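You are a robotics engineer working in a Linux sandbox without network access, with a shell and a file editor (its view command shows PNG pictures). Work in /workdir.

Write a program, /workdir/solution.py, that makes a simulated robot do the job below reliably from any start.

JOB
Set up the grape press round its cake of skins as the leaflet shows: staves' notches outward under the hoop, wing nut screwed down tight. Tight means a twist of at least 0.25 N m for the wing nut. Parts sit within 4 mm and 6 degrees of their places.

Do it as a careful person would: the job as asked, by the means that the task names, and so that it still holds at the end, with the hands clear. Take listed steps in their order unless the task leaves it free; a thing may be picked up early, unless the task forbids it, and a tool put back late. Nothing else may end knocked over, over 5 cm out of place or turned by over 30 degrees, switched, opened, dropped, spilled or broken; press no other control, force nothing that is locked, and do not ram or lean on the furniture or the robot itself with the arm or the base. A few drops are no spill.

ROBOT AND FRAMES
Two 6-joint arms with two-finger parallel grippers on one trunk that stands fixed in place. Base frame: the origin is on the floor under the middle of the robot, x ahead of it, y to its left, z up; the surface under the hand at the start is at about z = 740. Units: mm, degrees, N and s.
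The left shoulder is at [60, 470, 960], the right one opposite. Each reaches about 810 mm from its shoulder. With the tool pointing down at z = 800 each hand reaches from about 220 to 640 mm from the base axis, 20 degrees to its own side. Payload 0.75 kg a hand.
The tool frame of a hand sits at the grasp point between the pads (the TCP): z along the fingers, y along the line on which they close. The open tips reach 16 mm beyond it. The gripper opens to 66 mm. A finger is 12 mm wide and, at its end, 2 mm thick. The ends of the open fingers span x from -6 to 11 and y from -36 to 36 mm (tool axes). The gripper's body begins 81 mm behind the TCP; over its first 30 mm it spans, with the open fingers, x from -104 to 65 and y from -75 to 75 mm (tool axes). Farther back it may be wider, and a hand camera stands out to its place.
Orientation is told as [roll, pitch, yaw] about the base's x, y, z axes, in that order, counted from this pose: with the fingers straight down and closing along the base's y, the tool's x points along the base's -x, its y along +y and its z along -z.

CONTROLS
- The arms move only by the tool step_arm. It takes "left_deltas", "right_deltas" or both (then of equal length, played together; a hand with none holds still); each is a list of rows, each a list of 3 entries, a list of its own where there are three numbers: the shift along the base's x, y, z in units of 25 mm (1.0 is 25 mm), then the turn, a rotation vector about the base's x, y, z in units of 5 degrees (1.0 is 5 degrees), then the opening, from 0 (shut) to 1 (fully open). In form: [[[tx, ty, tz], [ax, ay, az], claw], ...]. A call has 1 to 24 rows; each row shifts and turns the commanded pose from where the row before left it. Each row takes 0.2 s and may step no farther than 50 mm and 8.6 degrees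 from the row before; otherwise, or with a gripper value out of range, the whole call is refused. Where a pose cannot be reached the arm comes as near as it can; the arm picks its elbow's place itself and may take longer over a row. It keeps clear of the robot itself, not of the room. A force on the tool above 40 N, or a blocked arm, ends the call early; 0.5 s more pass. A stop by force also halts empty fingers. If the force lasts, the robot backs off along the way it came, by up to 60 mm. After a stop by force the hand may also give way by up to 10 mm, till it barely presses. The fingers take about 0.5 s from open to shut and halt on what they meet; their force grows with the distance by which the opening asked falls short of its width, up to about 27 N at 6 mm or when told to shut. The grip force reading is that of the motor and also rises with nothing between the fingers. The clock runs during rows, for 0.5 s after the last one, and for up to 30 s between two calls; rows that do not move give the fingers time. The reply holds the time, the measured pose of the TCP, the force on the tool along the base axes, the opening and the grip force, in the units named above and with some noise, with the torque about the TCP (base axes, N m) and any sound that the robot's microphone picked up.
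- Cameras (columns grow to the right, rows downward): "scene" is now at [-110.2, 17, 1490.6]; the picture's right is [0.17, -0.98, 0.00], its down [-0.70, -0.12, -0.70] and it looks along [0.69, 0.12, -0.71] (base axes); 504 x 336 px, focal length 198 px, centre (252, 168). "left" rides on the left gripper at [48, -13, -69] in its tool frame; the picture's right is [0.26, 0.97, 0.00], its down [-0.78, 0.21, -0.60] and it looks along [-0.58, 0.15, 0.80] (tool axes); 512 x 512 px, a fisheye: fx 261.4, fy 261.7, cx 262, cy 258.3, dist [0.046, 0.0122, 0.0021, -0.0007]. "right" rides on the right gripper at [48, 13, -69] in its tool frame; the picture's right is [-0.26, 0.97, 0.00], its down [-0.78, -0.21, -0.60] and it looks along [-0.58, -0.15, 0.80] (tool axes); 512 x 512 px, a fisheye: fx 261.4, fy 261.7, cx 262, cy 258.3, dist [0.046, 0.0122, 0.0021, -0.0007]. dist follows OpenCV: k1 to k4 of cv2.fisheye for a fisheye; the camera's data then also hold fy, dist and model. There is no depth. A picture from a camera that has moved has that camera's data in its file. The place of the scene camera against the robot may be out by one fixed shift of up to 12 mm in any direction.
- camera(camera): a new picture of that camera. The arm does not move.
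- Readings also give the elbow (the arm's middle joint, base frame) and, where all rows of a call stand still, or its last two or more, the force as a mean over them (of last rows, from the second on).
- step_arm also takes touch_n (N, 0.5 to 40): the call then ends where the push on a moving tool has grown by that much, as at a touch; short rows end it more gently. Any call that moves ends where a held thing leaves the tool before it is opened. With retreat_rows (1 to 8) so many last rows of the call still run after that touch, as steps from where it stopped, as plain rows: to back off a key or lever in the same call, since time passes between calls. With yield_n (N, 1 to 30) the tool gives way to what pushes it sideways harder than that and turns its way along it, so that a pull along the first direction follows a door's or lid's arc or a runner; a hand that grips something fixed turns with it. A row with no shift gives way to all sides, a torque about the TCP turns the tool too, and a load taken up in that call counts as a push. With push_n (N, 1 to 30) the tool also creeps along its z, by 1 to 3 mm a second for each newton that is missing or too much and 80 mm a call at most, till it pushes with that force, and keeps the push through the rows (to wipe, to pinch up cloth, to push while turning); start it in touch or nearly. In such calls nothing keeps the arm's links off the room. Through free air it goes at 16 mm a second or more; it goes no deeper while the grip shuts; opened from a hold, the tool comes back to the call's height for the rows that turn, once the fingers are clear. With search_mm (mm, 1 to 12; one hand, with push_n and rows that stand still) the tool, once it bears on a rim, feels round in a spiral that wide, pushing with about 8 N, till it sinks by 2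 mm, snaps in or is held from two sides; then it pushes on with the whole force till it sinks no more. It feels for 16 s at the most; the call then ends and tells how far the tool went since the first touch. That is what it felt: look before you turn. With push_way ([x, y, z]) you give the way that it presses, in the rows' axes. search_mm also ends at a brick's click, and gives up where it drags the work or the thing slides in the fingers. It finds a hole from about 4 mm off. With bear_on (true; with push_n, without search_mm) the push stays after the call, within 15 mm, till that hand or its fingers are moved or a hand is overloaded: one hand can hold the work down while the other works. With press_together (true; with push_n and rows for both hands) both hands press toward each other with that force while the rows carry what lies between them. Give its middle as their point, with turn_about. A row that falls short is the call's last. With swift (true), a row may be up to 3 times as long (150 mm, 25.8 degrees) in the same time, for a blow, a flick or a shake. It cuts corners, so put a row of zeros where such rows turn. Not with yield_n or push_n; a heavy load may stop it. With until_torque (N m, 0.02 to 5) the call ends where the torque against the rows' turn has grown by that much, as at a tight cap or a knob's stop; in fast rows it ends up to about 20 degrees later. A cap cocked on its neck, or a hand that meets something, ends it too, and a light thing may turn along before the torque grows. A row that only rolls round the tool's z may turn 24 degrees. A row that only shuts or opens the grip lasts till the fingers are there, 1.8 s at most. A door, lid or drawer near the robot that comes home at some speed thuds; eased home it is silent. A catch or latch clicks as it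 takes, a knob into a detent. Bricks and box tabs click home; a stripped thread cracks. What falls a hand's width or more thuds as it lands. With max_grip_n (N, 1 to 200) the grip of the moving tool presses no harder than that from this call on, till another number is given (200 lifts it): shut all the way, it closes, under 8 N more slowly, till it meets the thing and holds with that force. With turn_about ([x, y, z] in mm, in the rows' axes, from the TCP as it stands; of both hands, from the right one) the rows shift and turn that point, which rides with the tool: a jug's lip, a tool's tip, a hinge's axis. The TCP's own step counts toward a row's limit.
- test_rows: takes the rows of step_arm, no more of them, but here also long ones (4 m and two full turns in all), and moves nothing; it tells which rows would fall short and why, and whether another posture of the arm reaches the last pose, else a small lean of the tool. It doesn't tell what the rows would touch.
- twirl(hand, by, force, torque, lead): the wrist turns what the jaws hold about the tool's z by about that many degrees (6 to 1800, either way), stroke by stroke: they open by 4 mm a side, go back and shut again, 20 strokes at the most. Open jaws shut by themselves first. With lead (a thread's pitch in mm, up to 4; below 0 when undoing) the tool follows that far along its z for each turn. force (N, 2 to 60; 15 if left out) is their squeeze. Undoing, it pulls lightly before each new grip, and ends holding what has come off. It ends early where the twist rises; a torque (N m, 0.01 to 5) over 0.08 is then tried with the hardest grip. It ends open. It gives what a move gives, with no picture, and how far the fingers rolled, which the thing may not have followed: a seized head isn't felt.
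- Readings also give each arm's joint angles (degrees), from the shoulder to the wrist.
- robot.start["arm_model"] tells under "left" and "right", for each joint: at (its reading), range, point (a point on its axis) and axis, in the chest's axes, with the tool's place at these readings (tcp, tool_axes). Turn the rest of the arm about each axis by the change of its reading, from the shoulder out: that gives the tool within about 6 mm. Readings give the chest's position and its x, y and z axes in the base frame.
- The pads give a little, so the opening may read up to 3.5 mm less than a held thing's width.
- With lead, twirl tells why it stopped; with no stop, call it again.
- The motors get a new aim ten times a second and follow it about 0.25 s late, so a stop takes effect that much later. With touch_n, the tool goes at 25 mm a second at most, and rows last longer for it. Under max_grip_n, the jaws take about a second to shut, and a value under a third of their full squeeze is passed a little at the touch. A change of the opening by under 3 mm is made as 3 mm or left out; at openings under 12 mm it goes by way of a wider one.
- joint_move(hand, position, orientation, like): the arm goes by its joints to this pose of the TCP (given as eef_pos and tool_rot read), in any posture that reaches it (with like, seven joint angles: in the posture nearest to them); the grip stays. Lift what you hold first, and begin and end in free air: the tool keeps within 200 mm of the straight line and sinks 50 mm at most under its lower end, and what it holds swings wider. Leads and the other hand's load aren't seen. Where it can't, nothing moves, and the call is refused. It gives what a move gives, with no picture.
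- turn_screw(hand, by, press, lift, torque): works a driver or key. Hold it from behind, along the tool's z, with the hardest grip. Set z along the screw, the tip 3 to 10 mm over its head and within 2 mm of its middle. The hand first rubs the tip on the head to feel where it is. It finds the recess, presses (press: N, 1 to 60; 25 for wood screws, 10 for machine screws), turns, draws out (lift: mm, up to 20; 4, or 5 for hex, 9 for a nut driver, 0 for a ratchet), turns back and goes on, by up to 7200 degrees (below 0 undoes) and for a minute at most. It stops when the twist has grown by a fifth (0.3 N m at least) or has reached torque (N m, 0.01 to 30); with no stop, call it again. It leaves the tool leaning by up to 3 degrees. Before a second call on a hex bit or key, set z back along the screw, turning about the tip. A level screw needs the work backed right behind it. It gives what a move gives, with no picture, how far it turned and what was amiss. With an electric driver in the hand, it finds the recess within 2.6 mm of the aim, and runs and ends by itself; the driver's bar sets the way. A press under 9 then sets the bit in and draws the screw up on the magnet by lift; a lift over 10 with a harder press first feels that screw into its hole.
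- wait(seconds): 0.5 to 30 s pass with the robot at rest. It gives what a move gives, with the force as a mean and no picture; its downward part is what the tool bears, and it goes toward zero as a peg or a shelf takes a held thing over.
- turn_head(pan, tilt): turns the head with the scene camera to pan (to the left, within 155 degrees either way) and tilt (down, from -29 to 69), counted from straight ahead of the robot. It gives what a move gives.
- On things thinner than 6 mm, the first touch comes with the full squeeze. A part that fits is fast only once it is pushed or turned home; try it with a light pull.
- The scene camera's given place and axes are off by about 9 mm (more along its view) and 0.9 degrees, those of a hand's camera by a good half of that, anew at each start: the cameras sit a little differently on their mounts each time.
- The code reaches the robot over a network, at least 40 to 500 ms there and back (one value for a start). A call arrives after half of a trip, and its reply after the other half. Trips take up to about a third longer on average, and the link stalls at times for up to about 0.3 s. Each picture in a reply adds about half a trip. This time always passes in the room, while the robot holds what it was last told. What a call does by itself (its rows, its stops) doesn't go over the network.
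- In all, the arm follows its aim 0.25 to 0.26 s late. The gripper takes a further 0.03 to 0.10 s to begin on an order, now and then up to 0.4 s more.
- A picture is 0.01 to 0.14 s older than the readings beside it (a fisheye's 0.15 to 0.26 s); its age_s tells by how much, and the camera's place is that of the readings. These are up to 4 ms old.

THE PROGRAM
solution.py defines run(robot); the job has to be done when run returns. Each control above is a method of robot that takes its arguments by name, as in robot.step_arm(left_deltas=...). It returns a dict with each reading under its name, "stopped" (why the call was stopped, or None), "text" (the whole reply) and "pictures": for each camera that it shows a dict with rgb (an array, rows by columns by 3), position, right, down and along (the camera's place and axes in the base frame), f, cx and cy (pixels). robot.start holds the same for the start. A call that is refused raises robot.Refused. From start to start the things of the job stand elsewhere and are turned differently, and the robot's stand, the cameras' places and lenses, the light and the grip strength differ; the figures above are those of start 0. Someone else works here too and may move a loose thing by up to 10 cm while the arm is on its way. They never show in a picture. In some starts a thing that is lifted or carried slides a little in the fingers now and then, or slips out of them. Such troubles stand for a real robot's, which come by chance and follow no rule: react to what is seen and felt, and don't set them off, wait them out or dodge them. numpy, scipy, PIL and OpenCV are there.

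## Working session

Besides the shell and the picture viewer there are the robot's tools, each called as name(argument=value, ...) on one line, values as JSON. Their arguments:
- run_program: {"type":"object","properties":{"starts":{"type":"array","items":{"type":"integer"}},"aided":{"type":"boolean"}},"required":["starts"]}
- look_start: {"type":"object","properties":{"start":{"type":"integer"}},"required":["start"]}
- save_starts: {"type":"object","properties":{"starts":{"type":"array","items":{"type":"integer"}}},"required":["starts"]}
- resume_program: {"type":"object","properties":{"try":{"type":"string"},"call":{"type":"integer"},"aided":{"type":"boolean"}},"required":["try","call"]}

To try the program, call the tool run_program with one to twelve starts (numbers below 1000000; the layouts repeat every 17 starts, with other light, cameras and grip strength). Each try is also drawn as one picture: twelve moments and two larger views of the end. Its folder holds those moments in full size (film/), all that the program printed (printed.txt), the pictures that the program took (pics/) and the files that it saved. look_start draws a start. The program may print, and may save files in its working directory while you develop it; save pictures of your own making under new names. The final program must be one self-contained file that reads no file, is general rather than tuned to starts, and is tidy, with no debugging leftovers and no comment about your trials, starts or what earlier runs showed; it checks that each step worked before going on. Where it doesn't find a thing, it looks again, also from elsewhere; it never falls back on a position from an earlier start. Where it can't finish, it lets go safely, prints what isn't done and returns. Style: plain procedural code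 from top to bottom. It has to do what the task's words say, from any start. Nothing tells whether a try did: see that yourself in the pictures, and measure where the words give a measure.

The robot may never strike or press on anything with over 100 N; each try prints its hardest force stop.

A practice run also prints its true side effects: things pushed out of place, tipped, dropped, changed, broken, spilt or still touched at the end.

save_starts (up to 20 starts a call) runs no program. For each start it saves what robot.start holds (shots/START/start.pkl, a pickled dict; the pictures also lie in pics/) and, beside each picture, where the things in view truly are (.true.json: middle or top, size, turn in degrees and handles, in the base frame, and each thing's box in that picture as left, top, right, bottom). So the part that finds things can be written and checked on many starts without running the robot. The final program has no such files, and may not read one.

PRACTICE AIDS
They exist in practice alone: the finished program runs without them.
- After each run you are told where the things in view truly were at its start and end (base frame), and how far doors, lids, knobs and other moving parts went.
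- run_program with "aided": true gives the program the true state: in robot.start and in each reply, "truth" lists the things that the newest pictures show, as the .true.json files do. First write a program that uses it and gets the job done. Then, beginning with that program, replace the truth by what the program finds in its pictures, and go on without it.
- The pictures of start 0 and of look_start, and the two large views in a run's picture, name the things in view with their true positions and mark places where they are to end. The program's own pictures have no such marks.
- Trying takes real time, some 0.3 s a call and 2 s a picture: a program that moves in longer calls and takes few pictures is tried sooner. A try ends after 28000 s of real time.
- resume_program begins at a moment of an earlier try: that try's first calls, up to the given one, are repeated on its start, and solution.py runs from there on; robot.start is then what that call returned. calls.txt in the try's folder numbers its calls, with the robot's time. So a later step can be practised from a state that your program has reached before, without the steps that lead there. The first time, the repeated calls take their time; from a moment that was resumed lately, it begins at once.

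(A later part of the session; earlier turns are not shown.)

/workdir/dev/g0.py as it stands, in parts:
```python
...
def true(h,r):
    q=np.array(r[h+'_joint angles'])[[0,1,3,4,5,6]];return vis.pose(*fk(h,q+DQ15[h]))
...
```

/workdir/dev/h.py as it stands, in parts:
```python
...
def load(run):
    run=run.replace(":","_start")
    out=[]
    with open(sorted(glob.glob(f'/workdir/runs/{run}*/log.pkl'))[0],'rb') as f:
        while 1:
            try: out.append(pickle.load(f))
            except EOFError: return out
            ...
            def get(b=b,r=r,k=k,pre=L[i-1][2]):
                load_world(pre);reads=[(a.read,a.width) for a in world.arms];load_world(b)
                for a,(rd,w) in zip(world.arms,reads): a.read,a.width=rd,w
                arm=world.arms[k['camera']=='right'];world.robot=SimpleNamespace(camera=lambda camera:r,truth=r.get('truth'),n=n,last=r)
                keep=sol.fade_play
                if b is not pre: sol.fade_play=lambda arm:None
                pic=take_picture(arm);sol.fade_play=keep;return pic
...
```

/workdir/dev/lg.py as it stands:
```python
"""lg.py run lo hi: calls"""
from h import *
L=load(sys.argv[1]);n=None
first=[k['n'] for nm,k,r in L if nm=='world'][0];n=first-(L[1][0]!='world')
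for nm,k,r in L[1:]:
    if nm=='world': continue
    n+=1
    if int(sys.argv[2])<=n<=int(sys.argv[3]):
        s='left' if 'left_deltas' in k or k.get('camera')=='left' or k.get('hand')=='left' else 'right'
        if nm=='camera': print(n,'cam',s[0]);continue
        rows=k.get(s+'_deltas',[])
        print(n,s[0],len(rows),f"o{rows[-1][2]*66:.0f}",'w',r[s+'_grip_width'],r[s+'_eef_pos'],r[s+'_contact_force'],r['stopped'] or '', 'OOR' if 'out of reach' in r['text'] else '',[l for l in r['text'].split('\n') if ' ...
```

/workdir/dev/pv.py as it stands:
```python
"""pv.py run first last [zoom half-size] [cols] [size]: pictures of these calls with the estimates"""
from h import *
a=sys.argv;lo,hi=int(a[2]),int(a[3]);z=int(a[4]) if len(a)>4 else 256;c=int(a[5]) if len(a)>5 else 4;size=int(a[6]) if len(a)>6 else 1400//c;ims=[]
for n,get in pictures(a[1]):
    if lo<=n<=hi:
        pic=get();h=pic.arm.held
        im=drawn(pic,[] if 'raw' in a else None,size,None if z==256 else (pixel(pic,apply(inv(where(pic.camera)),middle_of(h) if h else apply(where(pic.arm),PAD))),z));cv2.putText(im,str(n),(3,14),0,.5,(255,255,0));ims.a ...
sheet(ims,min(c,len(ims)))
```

View /workdir/tmp/a.png

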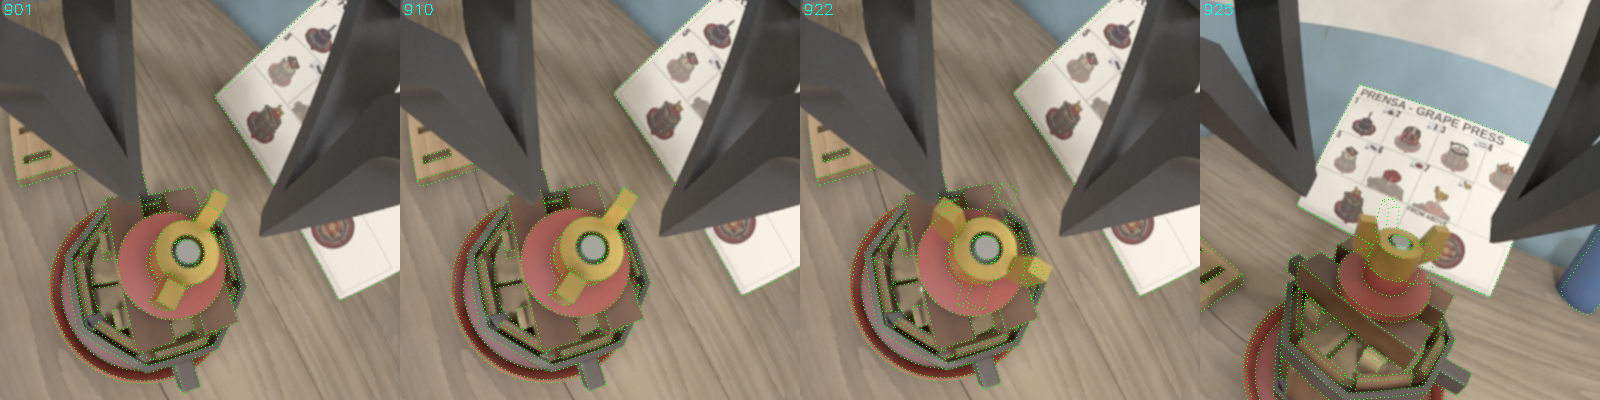

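```bash
cd /workdir; grep -v "entry\|aligned\|lower " runs/033_start38/out.txt | cut -c1-210 | awk 'NR>3' | head -90
```

```text
[66 210s]   before release [ 0.6 -0.1  1.6  0.1 -0.2  0.1] [ 4.  -6.3 -1.3]
[69 215s]   set down True [323.  30.]
[69 215s] stave right 7 lean 50.0 turn 0 cost 2.9  [322.2  30.5 791. ]
[85 250s]   pick True 6.0 [ 0.6  0.1 -2.5  0.1 -0.8  0.3]
[102 289s]   seated? [ 0.3 -0.5  0.6 -0.1 -0.1 -1. ] ('true-base', array([ 60., -11.,  77.]), -11.0, 0, 'est', array([ 60.4, -11.8,  77.6]))
[102 289s] checkpoint stave1
[102 289s] stave left 7 lean 40.0 turn 0 cost 3.0  [323.9 388.4 791. ]
[117 322s]   pick True 6.0 [-0.5 -0.1 -0.6 -0.3 -0.   0.1]
[131 358s]   seated? [ 0.3 -0.3  0.7 -0.6 -0.   0.2] ('true-base', array([50., 35., 77.]), 35.0, 0, 'est', array([51.2, 34. , 77.7]))
[131 358s] checkpoint stave2
[131 358s] stave left 7 lean 0.0 turn 0 cost 8.8 stop [404.9 111.4 791.4]
[143 389s]   pick False 0.0 [-0.1  0.   0.  -0.   0.  -0. ]
[143 389s]   LOST
[151 409s] stave left 7 lean 20.0 turn 0 cost 9.0 stop [416.4 438.2 791.1]
[165 441s]   pick True 6.0 [ 0.  -0.1 -0.4 -0.1 -0.1  0.1]
[167 452s]   set down False [323. -30.]
[167 452s]   LOST
[184 498s] stave left 7 lean 0.0 turn 0 cost 9.5 stop [457.1 365.4 791.1]
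[199 538s]   pick True 6.0 [-0.8 -0.1 -0.9  0.3 -0.2  0.4]
[206 554s]   before release [ 0.6 -0.2  1.5 -0.  -0.1  0.2] [-3.   4.  -0.8]
[209 559s]   set down True [323. 120.]
[209 559s] stave right 7 lean 30.0 turn 0 cost 2.6  [324.1 119.1 790.9]
[224 590s]   pick True 6.0 [ 0.3  0.1 -0.5  0.4 -0.1  0.1]
[239 624s]   seated? [-0.1  0.2  0.5  0.1 -0.2 -0.1] ('true-base', array([ 34., -50.,  77.]), -56.0, 0, 'est', array([ 34.6, -50.5,  77.5]))
[239 624s] checkpoint stave3
[239 624s] stave left 7 lean 40.0 turn 0 cost 2.6  [523.9 332.4 791. ]
[254 657s]   pick False 0.0 [ 0.3 -0.   0.6 -0.   0.   0. ]
[254 657s]   LOST
[271 712s] stave left 7 lean 40.0 turn 0 cost 2.6  [523.5 331.9 791.1]
[285 738s]   pick True 6.0 [-0.2 -0.1 -0.9  0.1  0.4  0. ]
[300 774s]   seated? [ 0.2  0.1  0.9 -0.5 -0.   0.1] ('true-base', array([11., 60., 77.]), 79.0, 0, 'est', array([11.7, 60.2, 77.9]))
[300 774s] checkpoint stave4
[300 774s] stave left 7 lean 60.0 turn 0 cost 6.9  [516.4 213.1 791.2]
[316 802s]   pick True 6.0 [ 0.4 -0.2  0.3 -0.4  0.6 -0.5]
[323 826s]   before release [-0.4  0.1  1.9 -0.2 -0.2  0.2] [-2.   5.5  1.8]
[326 830s]   set down True [ 383. -120.]
[326 830s] stave right 7 lean 30.0 turn 0 cost 3.7  [ 383.1 -117.3  791. ]
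[342 867s]   pick True 6.0 [ 0.3 -0.  -0.5  0.1 -0.2 -0. ]
[355 895s]   seated? [ 0.1  0.2  0.7  0.1 -0.1 -0.2] ('true-base', array([-11., -60.,  77.]), -100.0, 0, 'est', array([-11.1, -60.4,  77.6]))
[355 895s] checkpoint stave5
[355 895s] stave left 7 lean 40.0 turn 0 cost 10.6 stop [654.  123.6 791.1]
[372 933s]   pick True 6.0 [ 1.3 -0.1  1.4 -0.1 -0.2 -0.3]
[380 952s]   before release [-0.3 -0.2  1.7  0.2  0.3  0.2] [ 0.  -0.5  1.5]
[383 956s]   set down True [ 383. -120.]
[383 956s] stave right 7 lean 30.0 turn 0 cost 2.5  [ 382.3 -120.4  790.9]
[399 991s]   pick True 6.0 [ 2.4  0.1  0.3  1.5 -1.6  1.8]
[533 1255s]   before release [-0.7  0.6  2.3  0.   0.1  0.2] [-4.3 -2.3  2.3]
[536 1259s]   set down True [ 323. -180.]
[536 1259s] stave right 7 lean 30.0 turn 0 cost 3.7  [ 322.6 -180.3  791. ]
[549 1278s]   pick True 6.0 [-1.3 -0.3 -0.9  0.8  0.2  1. ]
[564 1314s]   seated? [-0.3 -0.4  0.4 -0.   0.   0.4] ('true-base', array([-35.,  50.,  77.]), 125.0, 0, 'est', array([-34.3,  50.3,  77.4]))
[564 1314s] checkpoint stave6
[564 1314s] stave left 38 lean 70.0 turn 0 cost 13.0 stop [311.8  24.  745.8]
[581 1351s]   pick True 36.9 [ 0.   0.1  0.   0.9  0.7 -0.7]
[589 1374s]   before release [ 0.3 -1.   1.9 -0.2  0.1 -0. ] [-4.4 -0.1  0.9]
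[592 1378s]   set down True [533. 240.]
[592 1378s] stave left 7 lean 40.0 turn 0 cost 2.8  [531.9 240.  791. ]
[607 1406s]   pick True 6.0 [ 0.5  0.  -1.1 -0.5 -0.1 -0. ]
[621 1439s]   seated? [-0.3  0.7  0.4  0.6  0.3 -0.5] ('true-base', array([-51., -35.,  77.]), -145.0, 0, 'est', array([-49.6, -35.5,  77.4]))
[621 1439s] checkpoint stave7
[621 1439s] stave right 38 lean 60.0 turn 0 cost 7.7  [374.8  60.  745. ]
[637 1472s]   pick True 37.2 [-1.9  0.1  0.6  1.1 -0.1  1.8]
[651 1504s]   seated? [ 0.1  0.4  0.5 -0.1 -0.   0.3] ('true-base', array([-60.,  11.,  77.]), 169.0, 0, 'est', array([-60.3,  10.5,  77.5]))
[651 1504s] checkpoint hoop0
[651 1504s] hoop right 4.8 lean 15.0 turn 180 cost 2.8  [ 388.6 -291.3  748.6]
[666 1534s]   pick True 4.2 [-0.3 -0.6  0.4 -0.3  1.6  0.8]
[677 1560s]   fed [ 0.8  0.2  0.4  0.4 -0.3 -0. ]
[678 1560s]   sunk 6.8 [-0.7  0.7  0. ] [ 0.8  0.   0.3  0.4 -0.3  0. ] [-7.6 -5.4 -4.9] [ 0.  -0.4 -0.9 -1.2  0.7  0.4]
[681 1566s]   seated? [ 1.7 -0.6  1.4 -0.3  0.1  0.3] ('true-base', array([  1.,   2., 115.]), 125.0, 0, 'est', array([  0.9,   1.4, 116.4]))
[687 1586s]   leans [ 3.9 -0.   1.4  0.1 -1.  -0.5  0.4  0.8] 1.4/2 1.0/1 0.5/0 0.0/0 -0.0/0 -1.0/0 -0.0/0 0.0/0
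[693 1604s]   leans [ 4.4  1.4  0.3 -0.1 -0.8 -0.3  0.4  0.6] 1.4/2 1.0/1 0.5/0 0.0/0 -0.0/0 -1.0/0 -0.0/0 0.0/0
[705 1625s]   pushed [ 0.2  0.5  0.4 -0.1  0.1 -0.1] [ 6.   4.  -1.2]
[710 1634s]   leans [0.2 0.8 3.4 0.5 3.6 0.9 1.4 0.5] -0.9/0 0.0/0 0.5/0 1.0/1 1.4/2 0.0/0 -0.0/0 0.0/0
[722 1664s]   pushed [ 0.7 -2.3  0.5 -0.1  0.2  0.3] [-5.4  4.8  0.8]
[727 1673s]   leans [0.5 0.8 0.1 0.8 0.5 0.2 0.  0.6] -0.0/0 0.0/0 0.5/0 0.0/0 -0.0/0 0.0/0 -0.0/0 0.0/0
[727 1673s] checkpoint board0
[727 1673s] half board right 14 lean 20.0 turn 0 cost 13.4 stop [ 616.3 -328.6  759.4]
[743 1709s]   pick True 13.0 [-0.6  0.1 -1.1  0.5  0.9 -0. ]
[749 1725s]   before release [ 0.  -0.4  2.  -0.1 -0.2 -0.2] [ 0.  -0.3  1.8]
[752 1729s]   set down True [ 332.5 -287.2]
[752 1729s] half board right 14 lean 40.0 turn 0 cost 6.9  [ 353.  -271.8  759. ]
[766 1756s]   pick True 13.0 [-0.6 -0.4  0.  -0.4  0.3  1.1]
[784 1793s]   seated? [ 0.8 -0.7  0.3 -0.7  0.2 -0.6] ('true-base', array([  3.,  29., 120.]), 79.0, 0, 'est', array([  5.9,  27.5, 119.2]))
[784 1793s] checkpoint board1
[784 1793s] half board right 14 lean 20.0 turn 0 cost 5.0  [ 608.9 -229.   759.2]
[799 1819s]   pick True 13.0 [-0.2 -0.2  0.1 -0.4  0.1 -0.4]
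[813 1845s]   seated? [ 0.2  0.9 -0.4  0.5  0.6 -0.2] ('true-base', array([ -5., -27., 120.]), -100.0, 0, 'est', array([ -4.2, -27.6, 118.5]))
[813 1845s] checkpoint block0
[813 1845s] block right 24 lean 30.0 turn 0 cost 3.1  [ 506.5 -338.5  752.3]
[830 1876s]   pick True 22.9 [-0.5 -0.6 -0.1  0.5 -0.   0.1]
```

```bash
cd /workdir; tail -2 runs/033_start38/out.txt | cut -c1-400; ls shots | tr '\n' ' '; python3 - <<'E'
import json,glob
for s in range(17):
    f=glob.glob(f'/workdir/shots/{s}/**/*scene*.true.json',recursive=True)
    if not f: continue
    t=json.load(open(f[0]))
    t=t if isinstance(t,list) else t.get('things',t)
    print(s,[(x['centre'][:2],x['yaw']) for x in t if x['name']=='press base'],end='; ')
print([x for x in t if x['name'] in('press base','iron hoop')])
E
cd dev; python3 pv.py 033:38 651 681 200 4 350
```

```text
[1088 2520s] base [500. -39.] 80.0 est[ 1.6 -4.4] 60/0 61/0 61/0 62/0 60/0 61/0 60/0 61/0 hoop(-1,-0,115,-45,0) board(-0,-27,120,0,0) block(20,-0,148,0,0) board(-1,29,120,-1,0) block(-22,-1,148,-2,0) plate(-1,-1,170,-24,0) nut(0,0,197,-42,0)
[1088 2520s] real 2568 cpu 260
0 1 10 11 12 13 14 15 16 2 3 4 5 6 7 8 9 0 [([419.0, 3.0], -100.0)]; 1 [([451.0, -44.0], -88.0)]; 2 [([367.0, -8.0], -94.0)]; 3 [([474.0, -27.0], -89.0)]; 4 [([500.0, -39.0], 79.0)]; 5 [([522.0, 55.0], 180.0)]; 6 [([474.0, -84.0], -92.0)]; 7 [([499.0, -86.0], 3.0)]; 8 [([415.0, -8.0], -2.0)]; 9 [([535.0, 10.0], -90.0)]; 10 [([483.0, 46.0], -170.0)]; 11 [([435.0, -90.0], -90.0)]; 12 [([461.0, -22.0], -98.0)]; 13 [([474.0, -107.0], -1.0)]; 14 [([508.0, -42.0], -87.0)]; 15 [([421.0, -38.0], -90.0)]; 16 [([420.0, 103.0], -90.0)]; [{'name': 'press base', 'centre': [420.0, 103.0, 840.0], 'size': [204.0, 204.0, 201.0], 'yaw': -90.0, 'tilt': 0, 'foot_top_z': [740.0, 941.0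], 'box': [208, 153, 264, 213]}, {'name': 'iron hoop', 'centre': [379.0, -134.0, 749.0], 'size': [181.0, 134.0, 18.0], 'yaw': -86.0, 'tilt': 0, 'foot_top_z': [740.0, 758.0], 'box': [276, 187, 328, 222]}]
```

View /workdir/tmp/a.png

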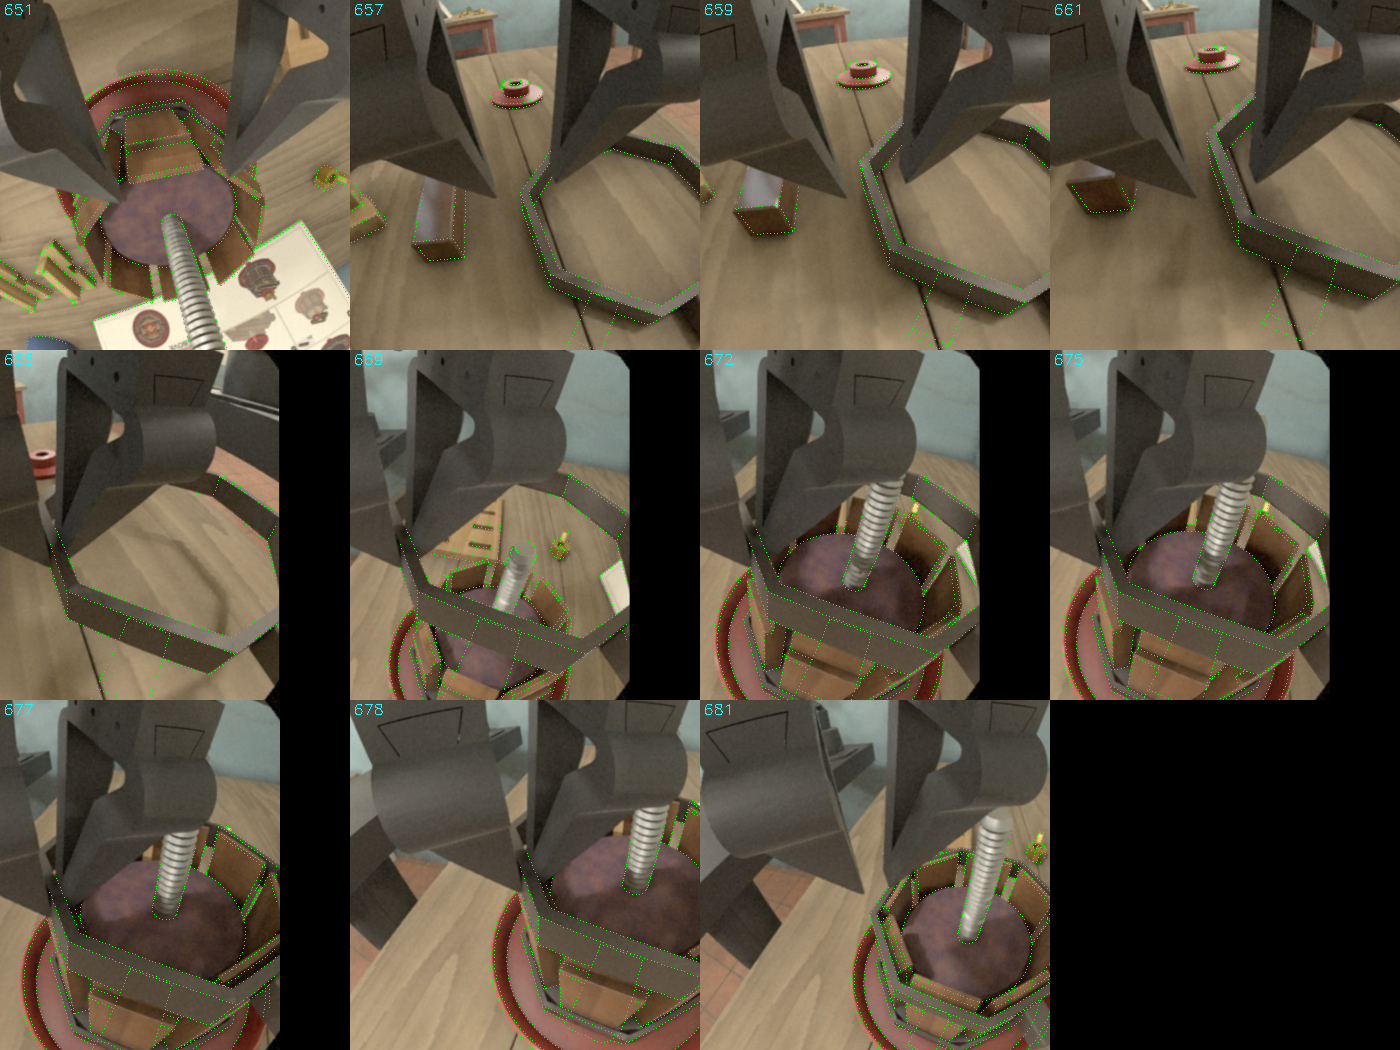

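```bash
cd /workdir; for s in 34 39 48 37 41; do echo "== $s"; awk '/checkpoint board0/{f=1} /checkpoint plate0/{f=0} f' runs/033_start$s/out.txt | grep "seated?\|^.*] block\|^.*] half" | sed "s/('true-base', array//; s/'est', array//" | cut -c1-150; tail -2 runs/033_start$s/out.txt | head -1 | sed 's/ 6[0-9].*hoop/ hoop/' | cut -c1-220; done
```

```text
== 34
[572 1172s] half board right 14 lean 30.0 turn 30 cost 11.9  [ 627.4 -340.3  759.2]
[610 1237s]   seated? [ 1.  -1.2  0.5 -0.5  0.1 -0.5] ([  6.,  29., 120.]), 79.0, 0, ([  6.9,  27.9, 119.3]))
[610 1237s] half board right 14 lean 30.0 turn 0 cost 5.0  [ 561.1 -172.5  758.9]
[641 1286s]   seated? [-1.1 -0.5  0.3  0.3  0.5  0. ] ([ -6., -26., 120.]), -100.0, 0, ([ -5.7, -25.5, 119.3]))
[641 1286s] block right 24 lean 30.0 turn 0 cost 2.8  [ 459.  -485.5  752.3]
[670 1336s]   seated? [ 2.5 -0.   0.1 -0.6 -1.  -0.7] ([ 22.,  -2., 148.]), 79.0, 0, ([ 21.6,  -1.5, 147.4]))
[670 1336s] block right 24 lean 30.0 turn 0 cost 3.5  [ 518.7 -320.1  751.6]
[698 1380s] block right 24 lean 30.0 turn 0 cost 3.6  [ 504.1 -324.7  752.2]
[723 1418s]   seated? [-2.1  0.4  2.2  0.4 -1.2 -0.3] ([-19.,   7., 148.]), 80.0, 0, ([-20.3,   6.5, 149.5]))
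[1012 2087s] base [419.   3.] -100.0 est[-2.1 -6.3] hoop(0,0,115,0,0) board(-1,-25,120,0,0) block(-20,4,148,0,0) board(1,30,120,-1,0) block(22,3,148,0,0) plate(1,0,170,-29,0) nut(0,0,197,43,0)
== 39
[503 896s] half board right 14 lean 20.0 turn 0 cost 11.3 stop [ 587.5 -232.2  759.1]
[532 945s] half board left 14 lean 20.0 turn 0 cost 4.7  [349.4 -30.  759.1]
[564 995s]   seated? [-0.  -0.5  0.9 -0.6  0.1  0.3] ([  1.,  28., 120.]), 90.0, 0, ([  0.6,  27.3, 119.8]))
[564 995s] half board right 14 lean 50.0 turn 0 cost 15.6 stop [ 572.7 -113.6  759.1]
[571 1015s] half board right 14 lean 40.0 turn 15 cost 16.7 stop [ 582.8 -111.8  758.8]
[600 1056s] half board left 14 lean 30.0 turn 0 cost 7.5  [350.   28.1 759.1]
[645 1117s]   seated? [-2.   0.7 -0.4  0.7  0.1  0.3] ([  0., -25., 120.]), -90.0, 0, ([  0.3, -25.6, 118.5]))
[645 1117s] block right 24 lean 0.0 turn 0 cost 10.4 stop [ 416.6 -402.1  752. ]
[673 1171s] block left 24 lean 40.0 turn 0 cost 3.9  [350.4 -30.6 752. ]
[712 1232s]   seated? [-1.4  0.9  0.1  0.9 -1.   1.2] ([ 23.,   4., 148.]), -90.0, 0, ([ 22.1,   1.1, 147.4]))
[712 1232s] block right 24 lean 50.0 turn 0 cost 5.8  [ 579.7 -425.7  751.9]
[747 1287s]   seated? [ 1.4 -0.7  2.4  0.1  1.1 -0.3] ([-20.,   5., 148.]), 89.0, 0, ([-21.1,   1.6, 149.6]))
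[991 1781s] base [527.  43.] -178.0 est[1.7 4.4] hoop(-1,0,115,1,0) board(1,-25,120,1,0) block(-21,4,148,0,0) board(-0,28,120,1,0) block(22,4,148,1,0) plate(1,-0,170,11,0) nut(0,0,197,37,0)
== 48
[468 852s] half board right 14 lean 30.0 turn 0 cost 6.3  [ 643.7 -332.5  758.7]
[499 898s]   seated? [-0.5  0.7  0.7 -0.6 -0.1 -0.3] ([ -4.,  27., 120.]), 93.0, 0, ([ -1.8,  26.9, 119.6]))
[499 898s] half board right 14 lean 20.0 turn 0 cost 6.1  [ 599.4 -235.1  758.9]
[531 940s]   seated? [-1.7  1.3  0.3  0.5  0.3  0.6] ([  2., -26., 120.]), -86.0, 0, ([  2.3, -25.8, 119.2]))
[531 940s] block right 24 lean 30.0 turn 0 cost 3.8  [ 600.8 -431.2  751.9]
[564 984s]   seated? [ 3.1 -1.5  0.6 -0.8 -0.8 -1. ] ([ 22.,   4., 148.]), 93.0, 0, ([ 22.9,   3.9, 147.9]))
[570 1001s]   seated? [ 3.4 -0.6  0.9 -0.4 -0.6 -0.7] ([ 22.,   4., 148.]), 93.0, 0, ([ 21.8,   4.3, 148.2]))
[573 1006s]   seated? [ 2.6 -1.   0.5 -0.8  0.6 -0.3] ([ 22.,   4., 148.]), 93.0, 0, ([ 22.3,   3.4, 147.9]))
[573 1006s] block right 24 lean 10.0 turn 0 cost 4.9  [ 478.2 -475.2  752.1]
[609 1058s]   seated? [-2.2 -0.6  0.8  0.4 -0.2  0.1] ([-21.,  -3., 148.]), 93.0, 0, ([-20.9,  -3.1, 148.1]))
[812 1517s] base [508. -42.] -87.0 est[ -1.5 -10.4] hoop(0,0,115,0,0) board(1,-26,120,2,0) block(22,3,148,0,0) board(-1,28,120,0,0) block(-21,-3,148,0,0) plate(0,0,170,35,0) nut(0,0,197,20,0)
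== 37
[347 700s] half board right 14 lean 20.0 turn 0 cost 8.2  [ 485.7 -296.3  758.9]
[396 771s]   seated? [ 0.9  0.4  0.4 -0.8 -0.   0. ] ([ -2.,  30., 120.]), 91.0, 0, ([ -0.4,  28.2, 119.3]))
[396 771s] half board right 14 lean 30.0 turn 30 cost 11.4  [ 536.5 -186.5  758.8]
[406 795s] half board right 14 lean 30.0 turn 30 cost 13.2  [ 608.7 -142.   758.8]
[439 843s]   seated? [ 0.2  1.3  0.3  0.2  0.6 -0.9] ([  1., -28., 120.]), -89.0, 0, ([  1.9, -27.7, 119.2]))
[439 843s] block right 24 lean 30.0 turn 0 cost 4.3  [ 344.  -490.7  752.1]
[464 885s]   seated? [-1.   0.2 -0.  -0.5 -0.8 -1.2] ([ 21.,  -2., 148.]), -90.0, 0, ([ 21.5,  -0.8, 147.3]))
[464 885s] block right 24 lean 10.0 turn 0 cost 4.4  [ 537.1 -463.5  752.1]
[490 925s]   seated? [-0.2 -0.1  0.  -0.2 -0.5 -0.3] ([-21.,  -1., 148.]), 91.0, 0, ([-21.3,  -0.5, 147.3]))
[681 1384s] base [474. -26.] -89.0 est[ 5.2 -0.3] hoop(0,1,115,0,0) board(1,-28,120,0,0) block(-22,-1,148,-1,0) board(-1,29,120,0,0) block(20,-2,148,-1,0) plate(0,0,170,-39,0) nut(0,0,197,21,0)
== 41
[585 1123s] half board right 14 lean 20.0 turn -15 cost 7.4  [ 659.2 -381.3  759.2]
[612 1166s]   seated? [ 0.9 -0.5  0.5 -0.6  0.5 -0.4] ([ -2.,  29., 120.]), 92.0, 0, ([ -1.4,  28.4, 119.4]))
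[612 1166s] half board right 14 lean 20.0 turn 0 cost 5.7  [ 598.4 -272.9  759.2]
[647 1212s]   seated? [-0.3  1.   0.2  0.4 -0.1 -0.2] ([  2., -27., 120.]), -87.0, 0, ([  2.3, -27.1, 119.1]))
[647 1212s] block right 24 lean 30.0 turn 0 cost 3.5  [ 568.7 -542.2  752.1]
[706 1295s]   seated? [-1.2  1.8  0.   0.5  0.7 -0.9] ([ 23.,   3., 148.]), 92.0, 0, ([ 22.8,   2.5, 147.4]))
[706 1295s] block right 24 lean 20.0 turn 0 cost 3.7  [ 561.5 -358.5  751.7]
[731 1332s]   seated? [-0.2 -0.6  1.  -1.3 -0.3 -0.8] ([-21.,  -1., 148.]), -87.0, 0, ([-21.2,  -1.5, 148.2]))
[978 1866s] base [499. -86.] 3.0 est[4.4 0.7] hoop(-1,1,115,0,0) board(1,-25,120,0,0) block(-21,1,148,0,0) board(1,29,120,0,0) block(23,2,148,-1,0) plate(0,0,170,-33,0) nut(0,0,197,18,0)
```

```bash
cd /workdir; for s in 34 39 48; do echo "== $s"; awk '/checkpoint block0/{f=1} /checkpoint plate0/{f=0} f' runs/033_start$s/out.txt | grep -v "checkpoint\|before rel\|set down" | sed "s/('true-base', array//; s/'est', array//" | cut -c1-170; done; cat dev/full.py
```

```text
== 34
[641 1286s] block right 24 lean 30.0 turn 0 cost 2.8  [ 459.  -485.5  752.3]
[656 1312s]   pick True 22.9 [-1.1 -0.9  3.  -0.7 -2.3  0.1]
[665 1328s]   aligned [ 0.6  0.1 11.4 -0.3 -0.1 -0.1] [ 6.2  5.4 -1.1] [-0.8  0.3 -0.3 -0.2  1.1  0.1]
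[667 1332s]   lower -1 [0.7 0.1 2.7] [-0.2  0.3  3.  -0.4 -0.4 -0. ] [-0.5 -1.7  6.4]
[670 1336s]   seated? [ 2.5 -0.   0.1 -0.6 -1.  -0.7] ([ 22.,  -2., 148.]), 79.0, 0, ([ 21.6,  -1.5, 147.4]))
[670 1336s] block right 24 lean 30.0 turn 0 cost 3.5  [ 518.7 -320.1  751.6]
[690 1367s]   pick False 0.0 [ 0.7 -0.  -0.7 -0.  -0.   0. ]
[690 1367s]   LOST
[698 1380s] block right 24 lean 30.0 turn 0 cost 3.6  [ 504.1 -324.7  752.2]
[711 1397s]   pick True 22.9 [ 0.6  0.5 -3.4  0.1  1.8  0.2]
[718 1410s]   aligned [-0.4 -0.7 12.2  0.2  0.6  0.2] [-1.9 -1.   0.1] [ 0.5  0.7 -3.1  0.5  1.3 -0.2]
[720 1414s]   lower -1 [-2.   0.2  2.6] [-1.3  0.1  2.4 -0.1 -0.   0. ] [-2.  -2.2  6.4]
[723 1418s]   seated? [-2.1  0.4  2.2  0.4 -1.2 -0.3] ([-19.,   7., 148.]), 80.0, 0, ([-20.3,   6.5, 149.5]))
== 39
[645 1117s] block right 24 lean 0.0 turn 0 cost 10.4 stop [ 416.6 -402.1  752. ]
[661 1151s]   pick True 22.8 [ 0.5  0.4 -0.8  1.7  0.3  0.3]
[673 1171s] block left 24 lean 40.0 turn 0 cost 3.9  [350.4 -30.6 752. ]
[690 1200s]   pick True 22.8 [-2.5  1.4 -0.1  1.1  0.   0.3]
[696 1212s]   aligned [ 0.2  0.1 13.   0.3 -0.8 -0.1] [-1.5  0.8  1.6] [-3.4  1.2  0.3  1.5  3.3  0.7]
[698 1216s]   lower -1 [1.1 1.1 3.1] [ 1.6  0.8  5.9  0.7 -5.8 -0.1] [-3.1  2.2  3.9]
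[707 1225s]   aligned [ 0.   0.7 13.2 -0.2 -1.   0. ] [ 7.7 -4.3 -1.6] [-3.4  1.1  0.2  1.1  2.9  0.9]
[709 1228s]   lower -1 [-0.8  1.5  2.4] [-0.5  1.1  2.9  0.5 -2.6 -0.2] [-4.6  3.3  4.7]
[712 1232s]   seated? [-1.4  0.9  0.1  0.9 -1.   1.2] ([ 23.,   4., 148.]), -90.0, 0, ([ 22.1,   1.1, 147.4]))
[712 1232s] block right 24 lean 50.0 turn 0 cost 5.8  [ 579.7 -425.7  751.9]
[730 1263s]   pick True 22.8 [-1.4  0.3 -0.6  0.5  0.4  0.6]
[742 1279s]   aligned [ 0.3  0.6 13.   0.2 -0.4  0.1] [-5.8 -4.7  0.3] [-1.4  0.2 -1.3  0.3  0.9  0.7]
[744 1283s]   lower -1 [ 0.6 -1.2  2.2] [ 0.3 -1.2  2.2  0.1  0.3 -0.2] [-3.7 -3.   6.1]
[747 1287s]   seated? [ 1.4 -0.7  2.4  0.1  1.1 -0.3] ([-20.,   5., 148.]), 89.0, 0, ([-21.1,   1.6, 149.6]))
== 48
[531 940s] block right 24 lean 30.0 turn 0 cost 3.8  [ 600.8 -431.2  751.9]
[547 962s]   pick True 23.1 [ 0.5  0.6 -2.9 -0.4 -0.6 -1. ]
[559 976s]   aligned [ 0.1  0.3 12.6 -0.1  0.6 -0. ] [0.3 0.6 1.4] [ 1.4  0.6 -3.8 -0.1  1.1 -0.5]
[561 980s]   lower -1 [ 0.6 -0.6  2.2] [ 0.6 -0.5  2.3 -0.  -0.3 -0.3] [-3.  -1.7  3.4]
[564 984s]   seated? [ 3.1 -1.5  0.6 -0.8 -0.8 -1. ] ([ 22.,   4., 148.]), 93.0, 0, ([ 22.9,   3.9, 147.9]))
[564 984s]   not seen in seat
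[570 1001s]   seated? [ 3.4 -0.6  0.9 -0.4 -0.6 -0.7] ([ 22.,   4., 148.]), 93.0, 0, ([ 21.8,   4.3, 148.2]))
[570 1001s]   not seen in seat
[573 1006s]   seated? [ 2.6 -1.   0.5 -0.8  0.6 -0.3] ([ 22.,   4., 148.]), 93.0, 0, ([ 22.3,   3.4, 147.9]))
[573 1006s] block right 24 lean 10.0 turn 0 cost 4.9  [ 478.2 -475.2  752.1]
[592 1034s]   pick True 22.8 [ 0.9 -0.9  1.3 -1.7  0.3 -0. ]
[604 1051s]   aligned [-0.5  0.1 13.2  0.2 -0.2 -0. ] [ 1.3  1.3 -1.7] [ 1.1 -0.9  1.3 -2.2 -0.3  0.2]
[606 1054s]   lower -1 [-0.8 -0.5 -0.2] [-1.7 -0.8  0.9 -0.  -0.9  0.1] [3.3 2.1 8.7]
[609 1058s]   seated? [-2.2 -0.6  0.8  0.4 -0.2  0.1] ([-21.,  -3., 148.]), 93.0, 0, ([-20.9,  -3.1, 148.1]))
import traceback
_run,_fill,_pick,_set_down=run,fill,pick,set_down
def pick(plan):
    ok=_pick(plan);say('  pick',ok,plan.arm.width,gap(plan.arm.held.frame@plan.grip.tool) if plan.arm.held else '');return ok
def set_down(arm,spot):
    ok=_set_down(arm,spot);say('  set down',ok,spot[:2,3]);return ok
def fill(sort,seats):
    save(sort.name.split()[-1]+str(sum(t.parent is world.base for t in things_of(sort))))
    ok=_fill(sort,seats)
    if not ok: say('FAILED',sort.name)
    return ok
def run(robot):
    robot=Recorder(robot);robot.prev=None;t0=time.time();so=sys.stdout;sys.stdout=open('out.txt','w')
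    try: _run(robot)
    except Exception: traceback.print_exc(file=sys.stdout)
    say(true_press());say('real',round(time.time()-t0),'cpu',round(time.process_time()));sys.stdout=so
    print(''.join(open('out.txt').readlines()[-3:])[-500:])
```

```bash
cd /workdir; for s in 40 44; do echo "== $s"; grep -v "entry\|aligned\|lower \|checkpoint\|before rel\|seated?" runs/033_start$s/out.txt | cut -c1-130; done; ls runs/033_start40 | head -30 | tr '\n' ' '
```

```text
== 40
[76 244s] stave right 7 lean 20.0 turn 0 cost 4.7  [ 332.1 -104.8  791.3]
[91 272s]   pick True 5.9 [-0.1 -0.8  2.4  2.8  0.2  1. ]
[192 423s]   set down False [ 308. -240.]
[192 423s]   set down False [ 308. -240.]
[202 454s]   set down False [ 308. -240.]
[202 454s] stave right 7 lean 40.0 turn 0 cost 4.1  [ 319.5 -252.8  791.2]
[215 471s]   pick False 29.0 
[215 471s] stave right 7 lean 40.0 turn 0 cost 2.9  [ 313.  -257.7  791.3]
[220 484s]   pick False 29.0 
[229 504s] stave left 7 lean 0.0 turn 0 cost 8.9 stop [359.4 363.3 791.1]
[243 534s]   pick True 5.9 [-0.1  0.1 -0.9  0.4  0.   0.4]
[253 555s]   set down True [308.  60.]
[253 555s] stave right 7 lean 40.0 turn 0 cost 2.6  [308.1  60.4 791. ]
[273 587s]   pick True 5.9 [-0.6 -0.  -0.9  0.1 -0.6  0.1]
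[297 635s] stave left 7 lean 40.0 turn 0 cost 3.1  [576.3 343.4 791.2]
[313 663s]   pick True 5.9 [ 0.7  0.2 -0.5  0.1  0.3  0.1]
[328 689s] stave left 7 lean 0.0 turn 0 cost 8.9 stop [530.6 266.4 790.9]
[342 716s]   pick True 5.9 [-0.3  0.1 -0.7  0.3  0.1  0.2]
[351 734s]   set down True [308.  90.]
[351 734s] stave right 7 lean 30.0 turn 0 cost 2.5  [307.9  91.  791. ]
[368 761s]   pick True 5.9 [ 0.6 -0.2 -0.3 -0.4 -0.  -0.1]
[381 788s] stave left 7 lean 50.0 turn 0 cost 3.3  [540.8 134.7 791. ]
[396 813s]   pick True 5.9 [ 0.1  0.1 -1.1  0.5 -0.9  0.1]
[410 842s] stave left 7 lean 30.0 turn 0 cost 9.6 stop [583.4  96.3 790.7]
[424 865s]   pick True 5.9 [ 1.8  0.1  0.8  0.5 -2.3  0.4]
[433 881s]   set down True [308.  60.]
[433 881s] stave right 7 lean 40.0 turn 0 cost 2.4  [308.6  60.9 790.9]
[449 908s]   pick True 5.9 [-1.4 -0.2 -1.1 -0.  -0.2  0.2]
[462 933s] stave left 7 lean 40.0 turn 0 cost 10.4 stop [646.  114.8 790.6]
[479 966s]   pick True 5.9 [ 0.1  0.3  0.8  0.7 -0.2 -0.2]
[489 983s]   set down True [308. -30.]
[489 983s] stave right 7 lean 30.0 turn 0 cost 2.5  [307.4 -30.2 791.1]
[505 1008s]   pick True 5.9 [ 0.8 -0.2 -0.3  0.7  0.1  0.2]
[518 1032s] stave right 38 lean 50.0 turn 0 cost 11.1 stop [ 334.  -275.8  747.3]
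[520 1044s]   pick False 18.8 
[520 1044s] stave right 38 lean 50.0 turn 0 cost 12.6 stop [ 334.  -275.8  747.3]
[522 1051s]   pick False 18.8 
[522 1051s] stave right 38 lean 60.0 turn 0 cost 12.1 stop [ 334.  -275.8  747.3]
[524 1057s]   pick False 18.8 
[524 1057s] stave right 38 lean 50.0 turn 0 cost 11.5 stop [ 334.  -275.8  747.3]
[526 1064s]   pick False 18.8 
[526 1064s] stave right 38 lean 60.0 turn 0 cost 12.7 stop [ 334.  -275.8  747.3]
[539 1081s]   pick False 60.1 
[539 1081s] stave right 38 lean 70.0 turn 0 cost 12.5 stop [ 332.8 -280.1  747.8]
[543 1088s]   pick False 60.1 
[543 1088s] stave right 38 lean 50.0 turn 0 cost 12.7 stop [ 329.2 -281.4  748.6]
[560 1116s]   pick True 37.3 [  4.4   0.4  -7.9   2.6 -13.1   0.1]
[570 1137s]   set down False [ 548. -300.]
[577 1154s] stave right 38 lean 80.0 turn 0 cost 16.1 stop [ 523.6 -277.5  745.8]
[591 1175s]   pick True 37.0 [ 0.7 -0.1 -0.6  0.4 -0.2  0.4]
[600 1195s]   set down True [308. -30.]
[600 1195s] stave right 7 lean 30.0 turn 0 cost 2.5  [307.  -24.7 791. ]
[613 1216s]   pick False 0.0 [ 0.6 -0.   0.1 -0.   0.  -0. ]
[613 1216s]   LOST
[625 1245s] stave right 7 lean 50.0 turn 0 cost 10.7 stop [308.1 -88.  758.9]
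[638 1265s]   pick True 5.9 [-0.2  1.9  0.1  3.2  1.6 -3.4]
[647 1283s]   set down True [ 311. -240.]
[647 1283s] stave right 7 lean 40.0 turn 0 cost 2.5  [ 311.6 -237.   791. ]
[664 1304s]   pick True 5.9 [-0.8 -0.1 -1.   0.2 -0.3 -0. ]
[699 1369s] stave NO PLAN [array([643.7, -35.4, 790.9])]
[703 1382s] stave NO PLAN [array([643.7, -35.4, 790.9])]
[706 1390s] stave NO PLAN [array([643.6, -35.4, 790.9])]
[706 1390s] FAILED stave
Not done: the staves, the hoop, the boards, the blocks, the plate, starting the nut, tightening the nut
[708 1402s] base [474. -84.] -92.0 est[-1.   2.1] 61/0 61/0 61/0 61/0 61/0 61/0 62/0
[708 1402s] real 1649 cpu 275
== 44
[35 121s] stave left 7 lean 40.0 turn 0 cost 3.2  [514.6 397.7 791.2]
[51 153s]   pick True 5.8 [-0.5  0.1 -0.1 -0.  -0.6 -0.4]
[66 193s] stave right 7 lean 40.0 turn 0 cost 2.7  [313.6  30.2 790.9]
[85 231s]   pick True 5.8 [ 0.7 -0.1 -1.1 -0.2 -0.1 -0. ]
[99 263s] stave left 7 lean 30.0 turn 0 cost 3.2  [491.5 244.3 791.3]
[115 296s]   pick True 2.7 [10.8 -2.8 -1.8  3.3 -9.7 -3.3]
[131 320s]   LOST
[139 339s] stave left 7 lean 20.0 turn 0 cost 3.7  [440.2 461.  791. ]
[152 361s]   pick True 5.8 [ 0.3  0.  -1.2 -0.4 -0.2 -0.3]
[174 400s] stave left 7 lean 50.0 turn 0 cost 5.0  [656.7 226.4 791. ]
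[188 422s]   pick True 5.8 [ 3.   0.3  0.8 -2.  -1.6 -1.4]
[325 661s]   set down True [266. -30.]
[325 661s] stave right 7 lean 30.0 turn 0 cost 3.4  [268.  -31.2 791. ]
[342 694s]   pick True 5.8 [-0.4 -0.1  0.5  0.  -0.  -0.2]
[355 722s] stave left 7 lean 40.0 turn 0 cost 2.7  [322.1 434.8 791. ]
[370 752s]   pick True 5.8 [-0.5  0.6  0.7  0.6 -0.4 -0.2]
[384 785s] stave left 7 lean 30.0 turn 0 cost 2.6  [525.4 194.7 790.8]
[389 798s]   pick False 28.8 
[452 1015s] stave left 38 lean 100.0 turn 0 cost 22.5 stop [240.6 375.1 745.6]
[467 1060s]   pick True 36.9 [ 0.2  0.1  0.4 -0.7 -0.2  0.8]
[477 1083s]   set down True [343.9 107.4]
[528 1241s] stave left 38 lean 50.0 turn 0 cost 11.6 stop [295.2  90.4 746. ]
[531 1262s]   pick False 59.8 
[582 1410s] stave left 38 lean 100.0 turn 0 cost 26.0 stop [498.9 253.7 745.2]
[596 1445s]   pick False 0.0 [ 0.4  0.  -0.5 -0.   0.1 -0. ]
[596 1445s]   LOST
[662 1656s] stave left 38 lean 50.0 turn 0 cost 11.6 stop [294.8  90.7 745.8]
[667 1681s]   pick False 59.8 
[667 1681s] stave right 38 lean 50.0 turn 0 cost 12.2 stop [294.8  90.7 745.8]
[672 1708s]   pick False 60.0 
[672 1708s] stave right 38 lean 60.0 turn 0 cost 13.6 stop [294.8  90.7 745.8]
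[688 1740s]   pick True 36.8 [-0.9 -0.2  0.7 -0.1 -0.1 -0.1]
[697 1760s]   set down False [296. -90.]
[759 1973s] stave left 38 lean 80.0 turn 0 cost 17.1 stop [501.1 267.7 745.5]
[773 2005s]   pick True 36.8 [ 0.4  0.1 -0.1 -0.9  0.4 -0.2]
[782 2028s]   set down False [296.  30.]
[846 2242s] stave left 38 lean 60.0 turn 0 cost 13.2 stop [320.1 102.4 745.8]
[864 2278s]   pick True 36.9 [ 0.8  0.3  0.1  1.1 -1.4  1.5]
[876 2301s]   set down True [476. 240.]
[926 2454s] stave left 7 lean 40.0 turn 0 cost 2.5  [474.1 241.2 789.7]
[941 2484s]   pick True 5.8 [ 1.2  0.7  0.3 -1.1 -0.6 -0.8]
[1005 2666s] stave left 38 lean 70.0 turn 0 cost 12.9 stop [274.9  17.3 745.7]
[1019 2694s]   pick True 36.8 [-0.7  0.3  0.7  1.5  0.9  0.7]
[1029 2719s]   set down True [266.  60.]
[1078 2866s] stave right 7 lean 40.0 turn 0 cost 2.7  [265.4  60.2 791.1]
[1095 2901s]   pick True 5.8 [ 0.3 -0.5 -0.4  1.2 -0.1  0.8]
[1158 3080s] stave NO PLAN []
[1222 3303s] stave NO PLAN []
[1284 3514s] stave NO PLAN []
[1284 3514s] FAILED stave
Not done: the staves, the hoop, the boards, the blocks, the plate, starting the nut, tightening the nut
[1286 3527s] base [495.  48.] -163.0 est[-0.5  1.6] 61/0 61/0 62/0 62/0 62/0 61/0 61/0
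[1286 3527s] real 3407 cpu 928
calls.txt ck_stave0.pkl ck_stave1.pkl ck_stave2.pkl ck_stave3.pkl ck_stave4.pkl ck_stave5.pkl ck_stave6.pkl ck_stave7.pkl film film.png log.pkl out.txt pics printed.txt solution.py 
```

```bash
cd /workdir/dev; python3 ev.py 033:44 | cut -c1-170 | head -40; python3 ev.py 033:40 | cut -c1-170 | head -20; sed -n '/^\[99 /,/^\[139 /p;/^\[174 /,/^\[325 /p' ../runs/033_start44/out.txt | cut -c1-170
```

```text
033:44
  132:stave [525, 194, 791]>[500, 252, 746] t90 l225
  132:stave [514, 100, 835]>[549, 173, 763] t118 l163
  475:stave [296, 91, 749]>[297, 90, 746] t90 l22
  695:stave [299, -80, 851]>[276, 16, 746] t90 r157
  780:stave [276, 16, 746]>[276, 16, 746] t90 l104
  780:stave [300, 36, 823]>[320, 51, 791] t7 l70
  781:stave [320, 51, 791]>[321, 101, 746] t90 l162
  921:base [483, 46, 840]>[494, 48, 840] t0 r70
  921:stave [533, 11, 817]>[548, 19, 817] t0 r108
  921:stave [519, 95, 817]>[523, 102, 817] t0 r135
  921:stave [473, 105, 818]>[477, 107, 817] t0 r124
  921:stave [543, 56, 817]>[553, 65, 817] t0 r130
  921:stave [494, -14, 817]>[513, -8, 818] t4 r76
  921:stave [549, 173, 763]>[552, 183, 762] t116 r235
033:40
  200:stave [304, -245, 801]>[331, -279, 760] t73 r103
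  276:stave [442, -202, 1026]>[648, 112, 791] t0 r252
  431:stave [313, 60, 795]>[313, 62, 791] t0 l45
  568:stave [550, -302, 793]>[523, -279, 746] t90 r72
  598:stave [307, -30, 826]>[309, -25, 791] t0 r65
  613:stave [309, -25, 791]>[310, -89, 760] t89 r134
[99 263s]   seated? [ 0.2 -0.3  0.7  0.1 -0.  -0.3] ('true-base', array([ 50., -36.,  77.]), -35.0, 0, 'est', array([ 50. , -35.6,  77.7]))
[99 263s] checkpoint stave2
[99 263s] stave left 7 lean 30.0 turn 0 cost 3.2  [491.5 244.3 791.3]
[115 296s]   pick True 2.7 [10.8 -2.8 -1.8  3.3 -9.7 -3.3]
[131 320s]   LOST
[139 339s] stave left 7 lean 20.0 turn 0 cost 3.7  [440.2 461.  791. ]
[174 400s]   seated? [ 0.5 -0.1  0.6 -0.2  0.  -0.1] ('true-base', array([36., 49., 77.]), 55.0, 0, 'est', array([35.6, 50.4, 77.6]))
[174 400s] checkpoint stave3
[174 400s] stave left 7 lean 50.0 turn 0 cost 5.0  [656.7 226.4 791. ]
[188 422s]   pick True 5.8 [ 3.   0.3  0.8 -2.  -1.6 -1.4]
[200 453s]   entry 1 0.6 [ 1.  -1.9 15. ] [ 3.6  2.9 18. ] [ 3.6  4.7 17.9] [ 3.4 -7.4  3.9] felt 17.9 True [ 1.9  2.9 18.3]
[211 472s]   entry 1 0.6 [-1.1 -3.8 15.1] [ 0.7  1.1 17.2] [ 2.1  4.2 18.2] [ 3.1 -7.5  2.4] felt 18.2 True [ 1.8  3.6 18.4]
[224 496s]   entry -1 1 [-0.2  9.2 14.7] [-2.   4.3 14.5] [ 2.3  3.8 18.5] [ 3.7 -5.6  2.4] felt 18.5 True [ 2.3  4.4 18.3]
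[234 515s]   entry -1 0.6 [ 0.7  9.6 15.5] [-0.8  4.  15. ] [ 2.2  3.3 17.6] [ 0.8 -1.7  3.6] felt 17.6 True [ 2.   3.8 18.2]
[262 548s]   entry 1 0 [ 2.4  1.2 18.3] [-2.8  2.4  6.3] felt 18.3 True [ 2.   1.  18.4]
[273 568s]   entry 1 0.6 [-1.  -4.1 15.4] [ 4.7  0.7 18.3] [ 4.9  2.4 18.1] [ 1.9 -3.5 -0.2] felt 18.1 True [ 5.1  0.7 18.5]
[283 586s]   entry 1 0.6 [-0.6 -2.4 15.4] [ 1.5  0.8 17.2] [ 1.3  4.9 16.2] [ 2.4 -6.5  3.2] felt 16.2 True [-0.6 -6.  15.3]
[292 605s]   entry -1 1 [-0.9  8.  13.2] [-1.4  2.7 12.5] [ 0.7  1.3 16.1] [ 2.1 -6.   2.1] felt 16.1 True [-0.1 -0.1 16.5]
[301 623s]   entry -1 0.6 [-0.1  8.4 14.9] [-0.4  3.6 15.3] [ 1.4  2.7 16.9] [ 2.6 -5.9  2.4] felt 16.9 True [ 0.6  1.8 17. ]
[311 636s]   entry 1 0 [ 2.1  2.3 17.5] [-3.8  5.1  6.5] felt 17.5 True [ 0.2  0.  17.2]
[322 657s]   before release [0.1 1.7 4.9 0.3 0.  0.1] [1.2 0.4 4.8]
[325 661s]   set down True [266. -30.]
```

```bash
cd /workdir/dev; python3 lg.py 033:44 108 135 | cut -c1-150; python3 pv.py 033:44 105 212 150 6 260
```

```text
108 cam l
109 l 3 o29 w 28.8 [491.3, 239.4, 847.3] [0.7, 0.4, 1.9]   
110 cam l
111 l 2 o29 w 28.8 [491.6, 239.2, 841.9] [1.0, -0.2, 0.9]   
112 l 3 o0 w 5.8 [491.4, 239.5, 841.1] [0.9, -2.7, 5.4]   
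113 l 3 o0 w 5.8 [491.3, 239.5, 841.1] [2.2, -2.5, 6.0]   
114 l 7 o0 w 2.7 [491.5, 240.0, 882.8] [0.3, -0.5, -3.7]   
115 cam l
116 l 23 o0 w 2.5 [533.5, 100.3, 909.4] [-3.6, 2.8, 0.7]   
117 cam l
118 l 4 o0 w 2.5 [535.5, 89.8, 899.6] [-6.5, 5.7, 0.1]   
119 l 2 o0 w 2.5 [535.7, 88.6, 899.5] [-1.6, 2.1, 4.0]   
120 l 2 o0 w 2.5 [535.7, 88.5, 899.5] [0.3, 1.2, 7.7]   
121 l 2 o0 w 2.5 [535.6, 88.4, 899.5] [1.8, 0.4, 8.2]   
122 l 2 o0 w 2.5 [535.7, 88.4, 899.4] [2.8, -0.5, 10.1]   
123 cam l
124 l 2 o0 w 2.5 [533.7, 89.6, 900.3] [7.0, -3.7, 6.2]   
125 l 2 o0 w 2.5 [533.6, 89.3, 900.2] [0.3, 2.2, 9.5]   
126 l 2 o0 w 2.5 [533.9, 88.5, 900.1] [-3.5, 3.8, 6.6]   
127 l 2 o0 w 2.5 [532.8, 89.2, 900.2] [7.0, -5.1, 7.5]   
128 l 2 o0 w 2.5 [533.4, 88.4, 900.4] [-2.9, 3.4, 7.7]   
129 cam l
130 l 4 o0 w 2.4 [522.9, 91.2, 902.4] [4.6, -4.1, 5.3]   
131 l 2 o0 w 2.4 [523.6, 92.1, 902.4] [5.5, -3.8, 6.7]   
132 l 3 o20 w 20.4 [523.5, 92.1, 902.5] [-1.1, 1.0, -0.3]   
133 l 7 o20 w 20.4 [521.6, 93.8, 932.7] [-0.1, -0.4, -3.2]   
134 l 17 o20 w 20.4 [367.4, 166.1, 882.6] [-0.7, 1.4, 1.0]   
135 l 3 o66 w 66.0 [367.6, 165.4, 882.1] [-1.0, 1.1, 0.5]   
```

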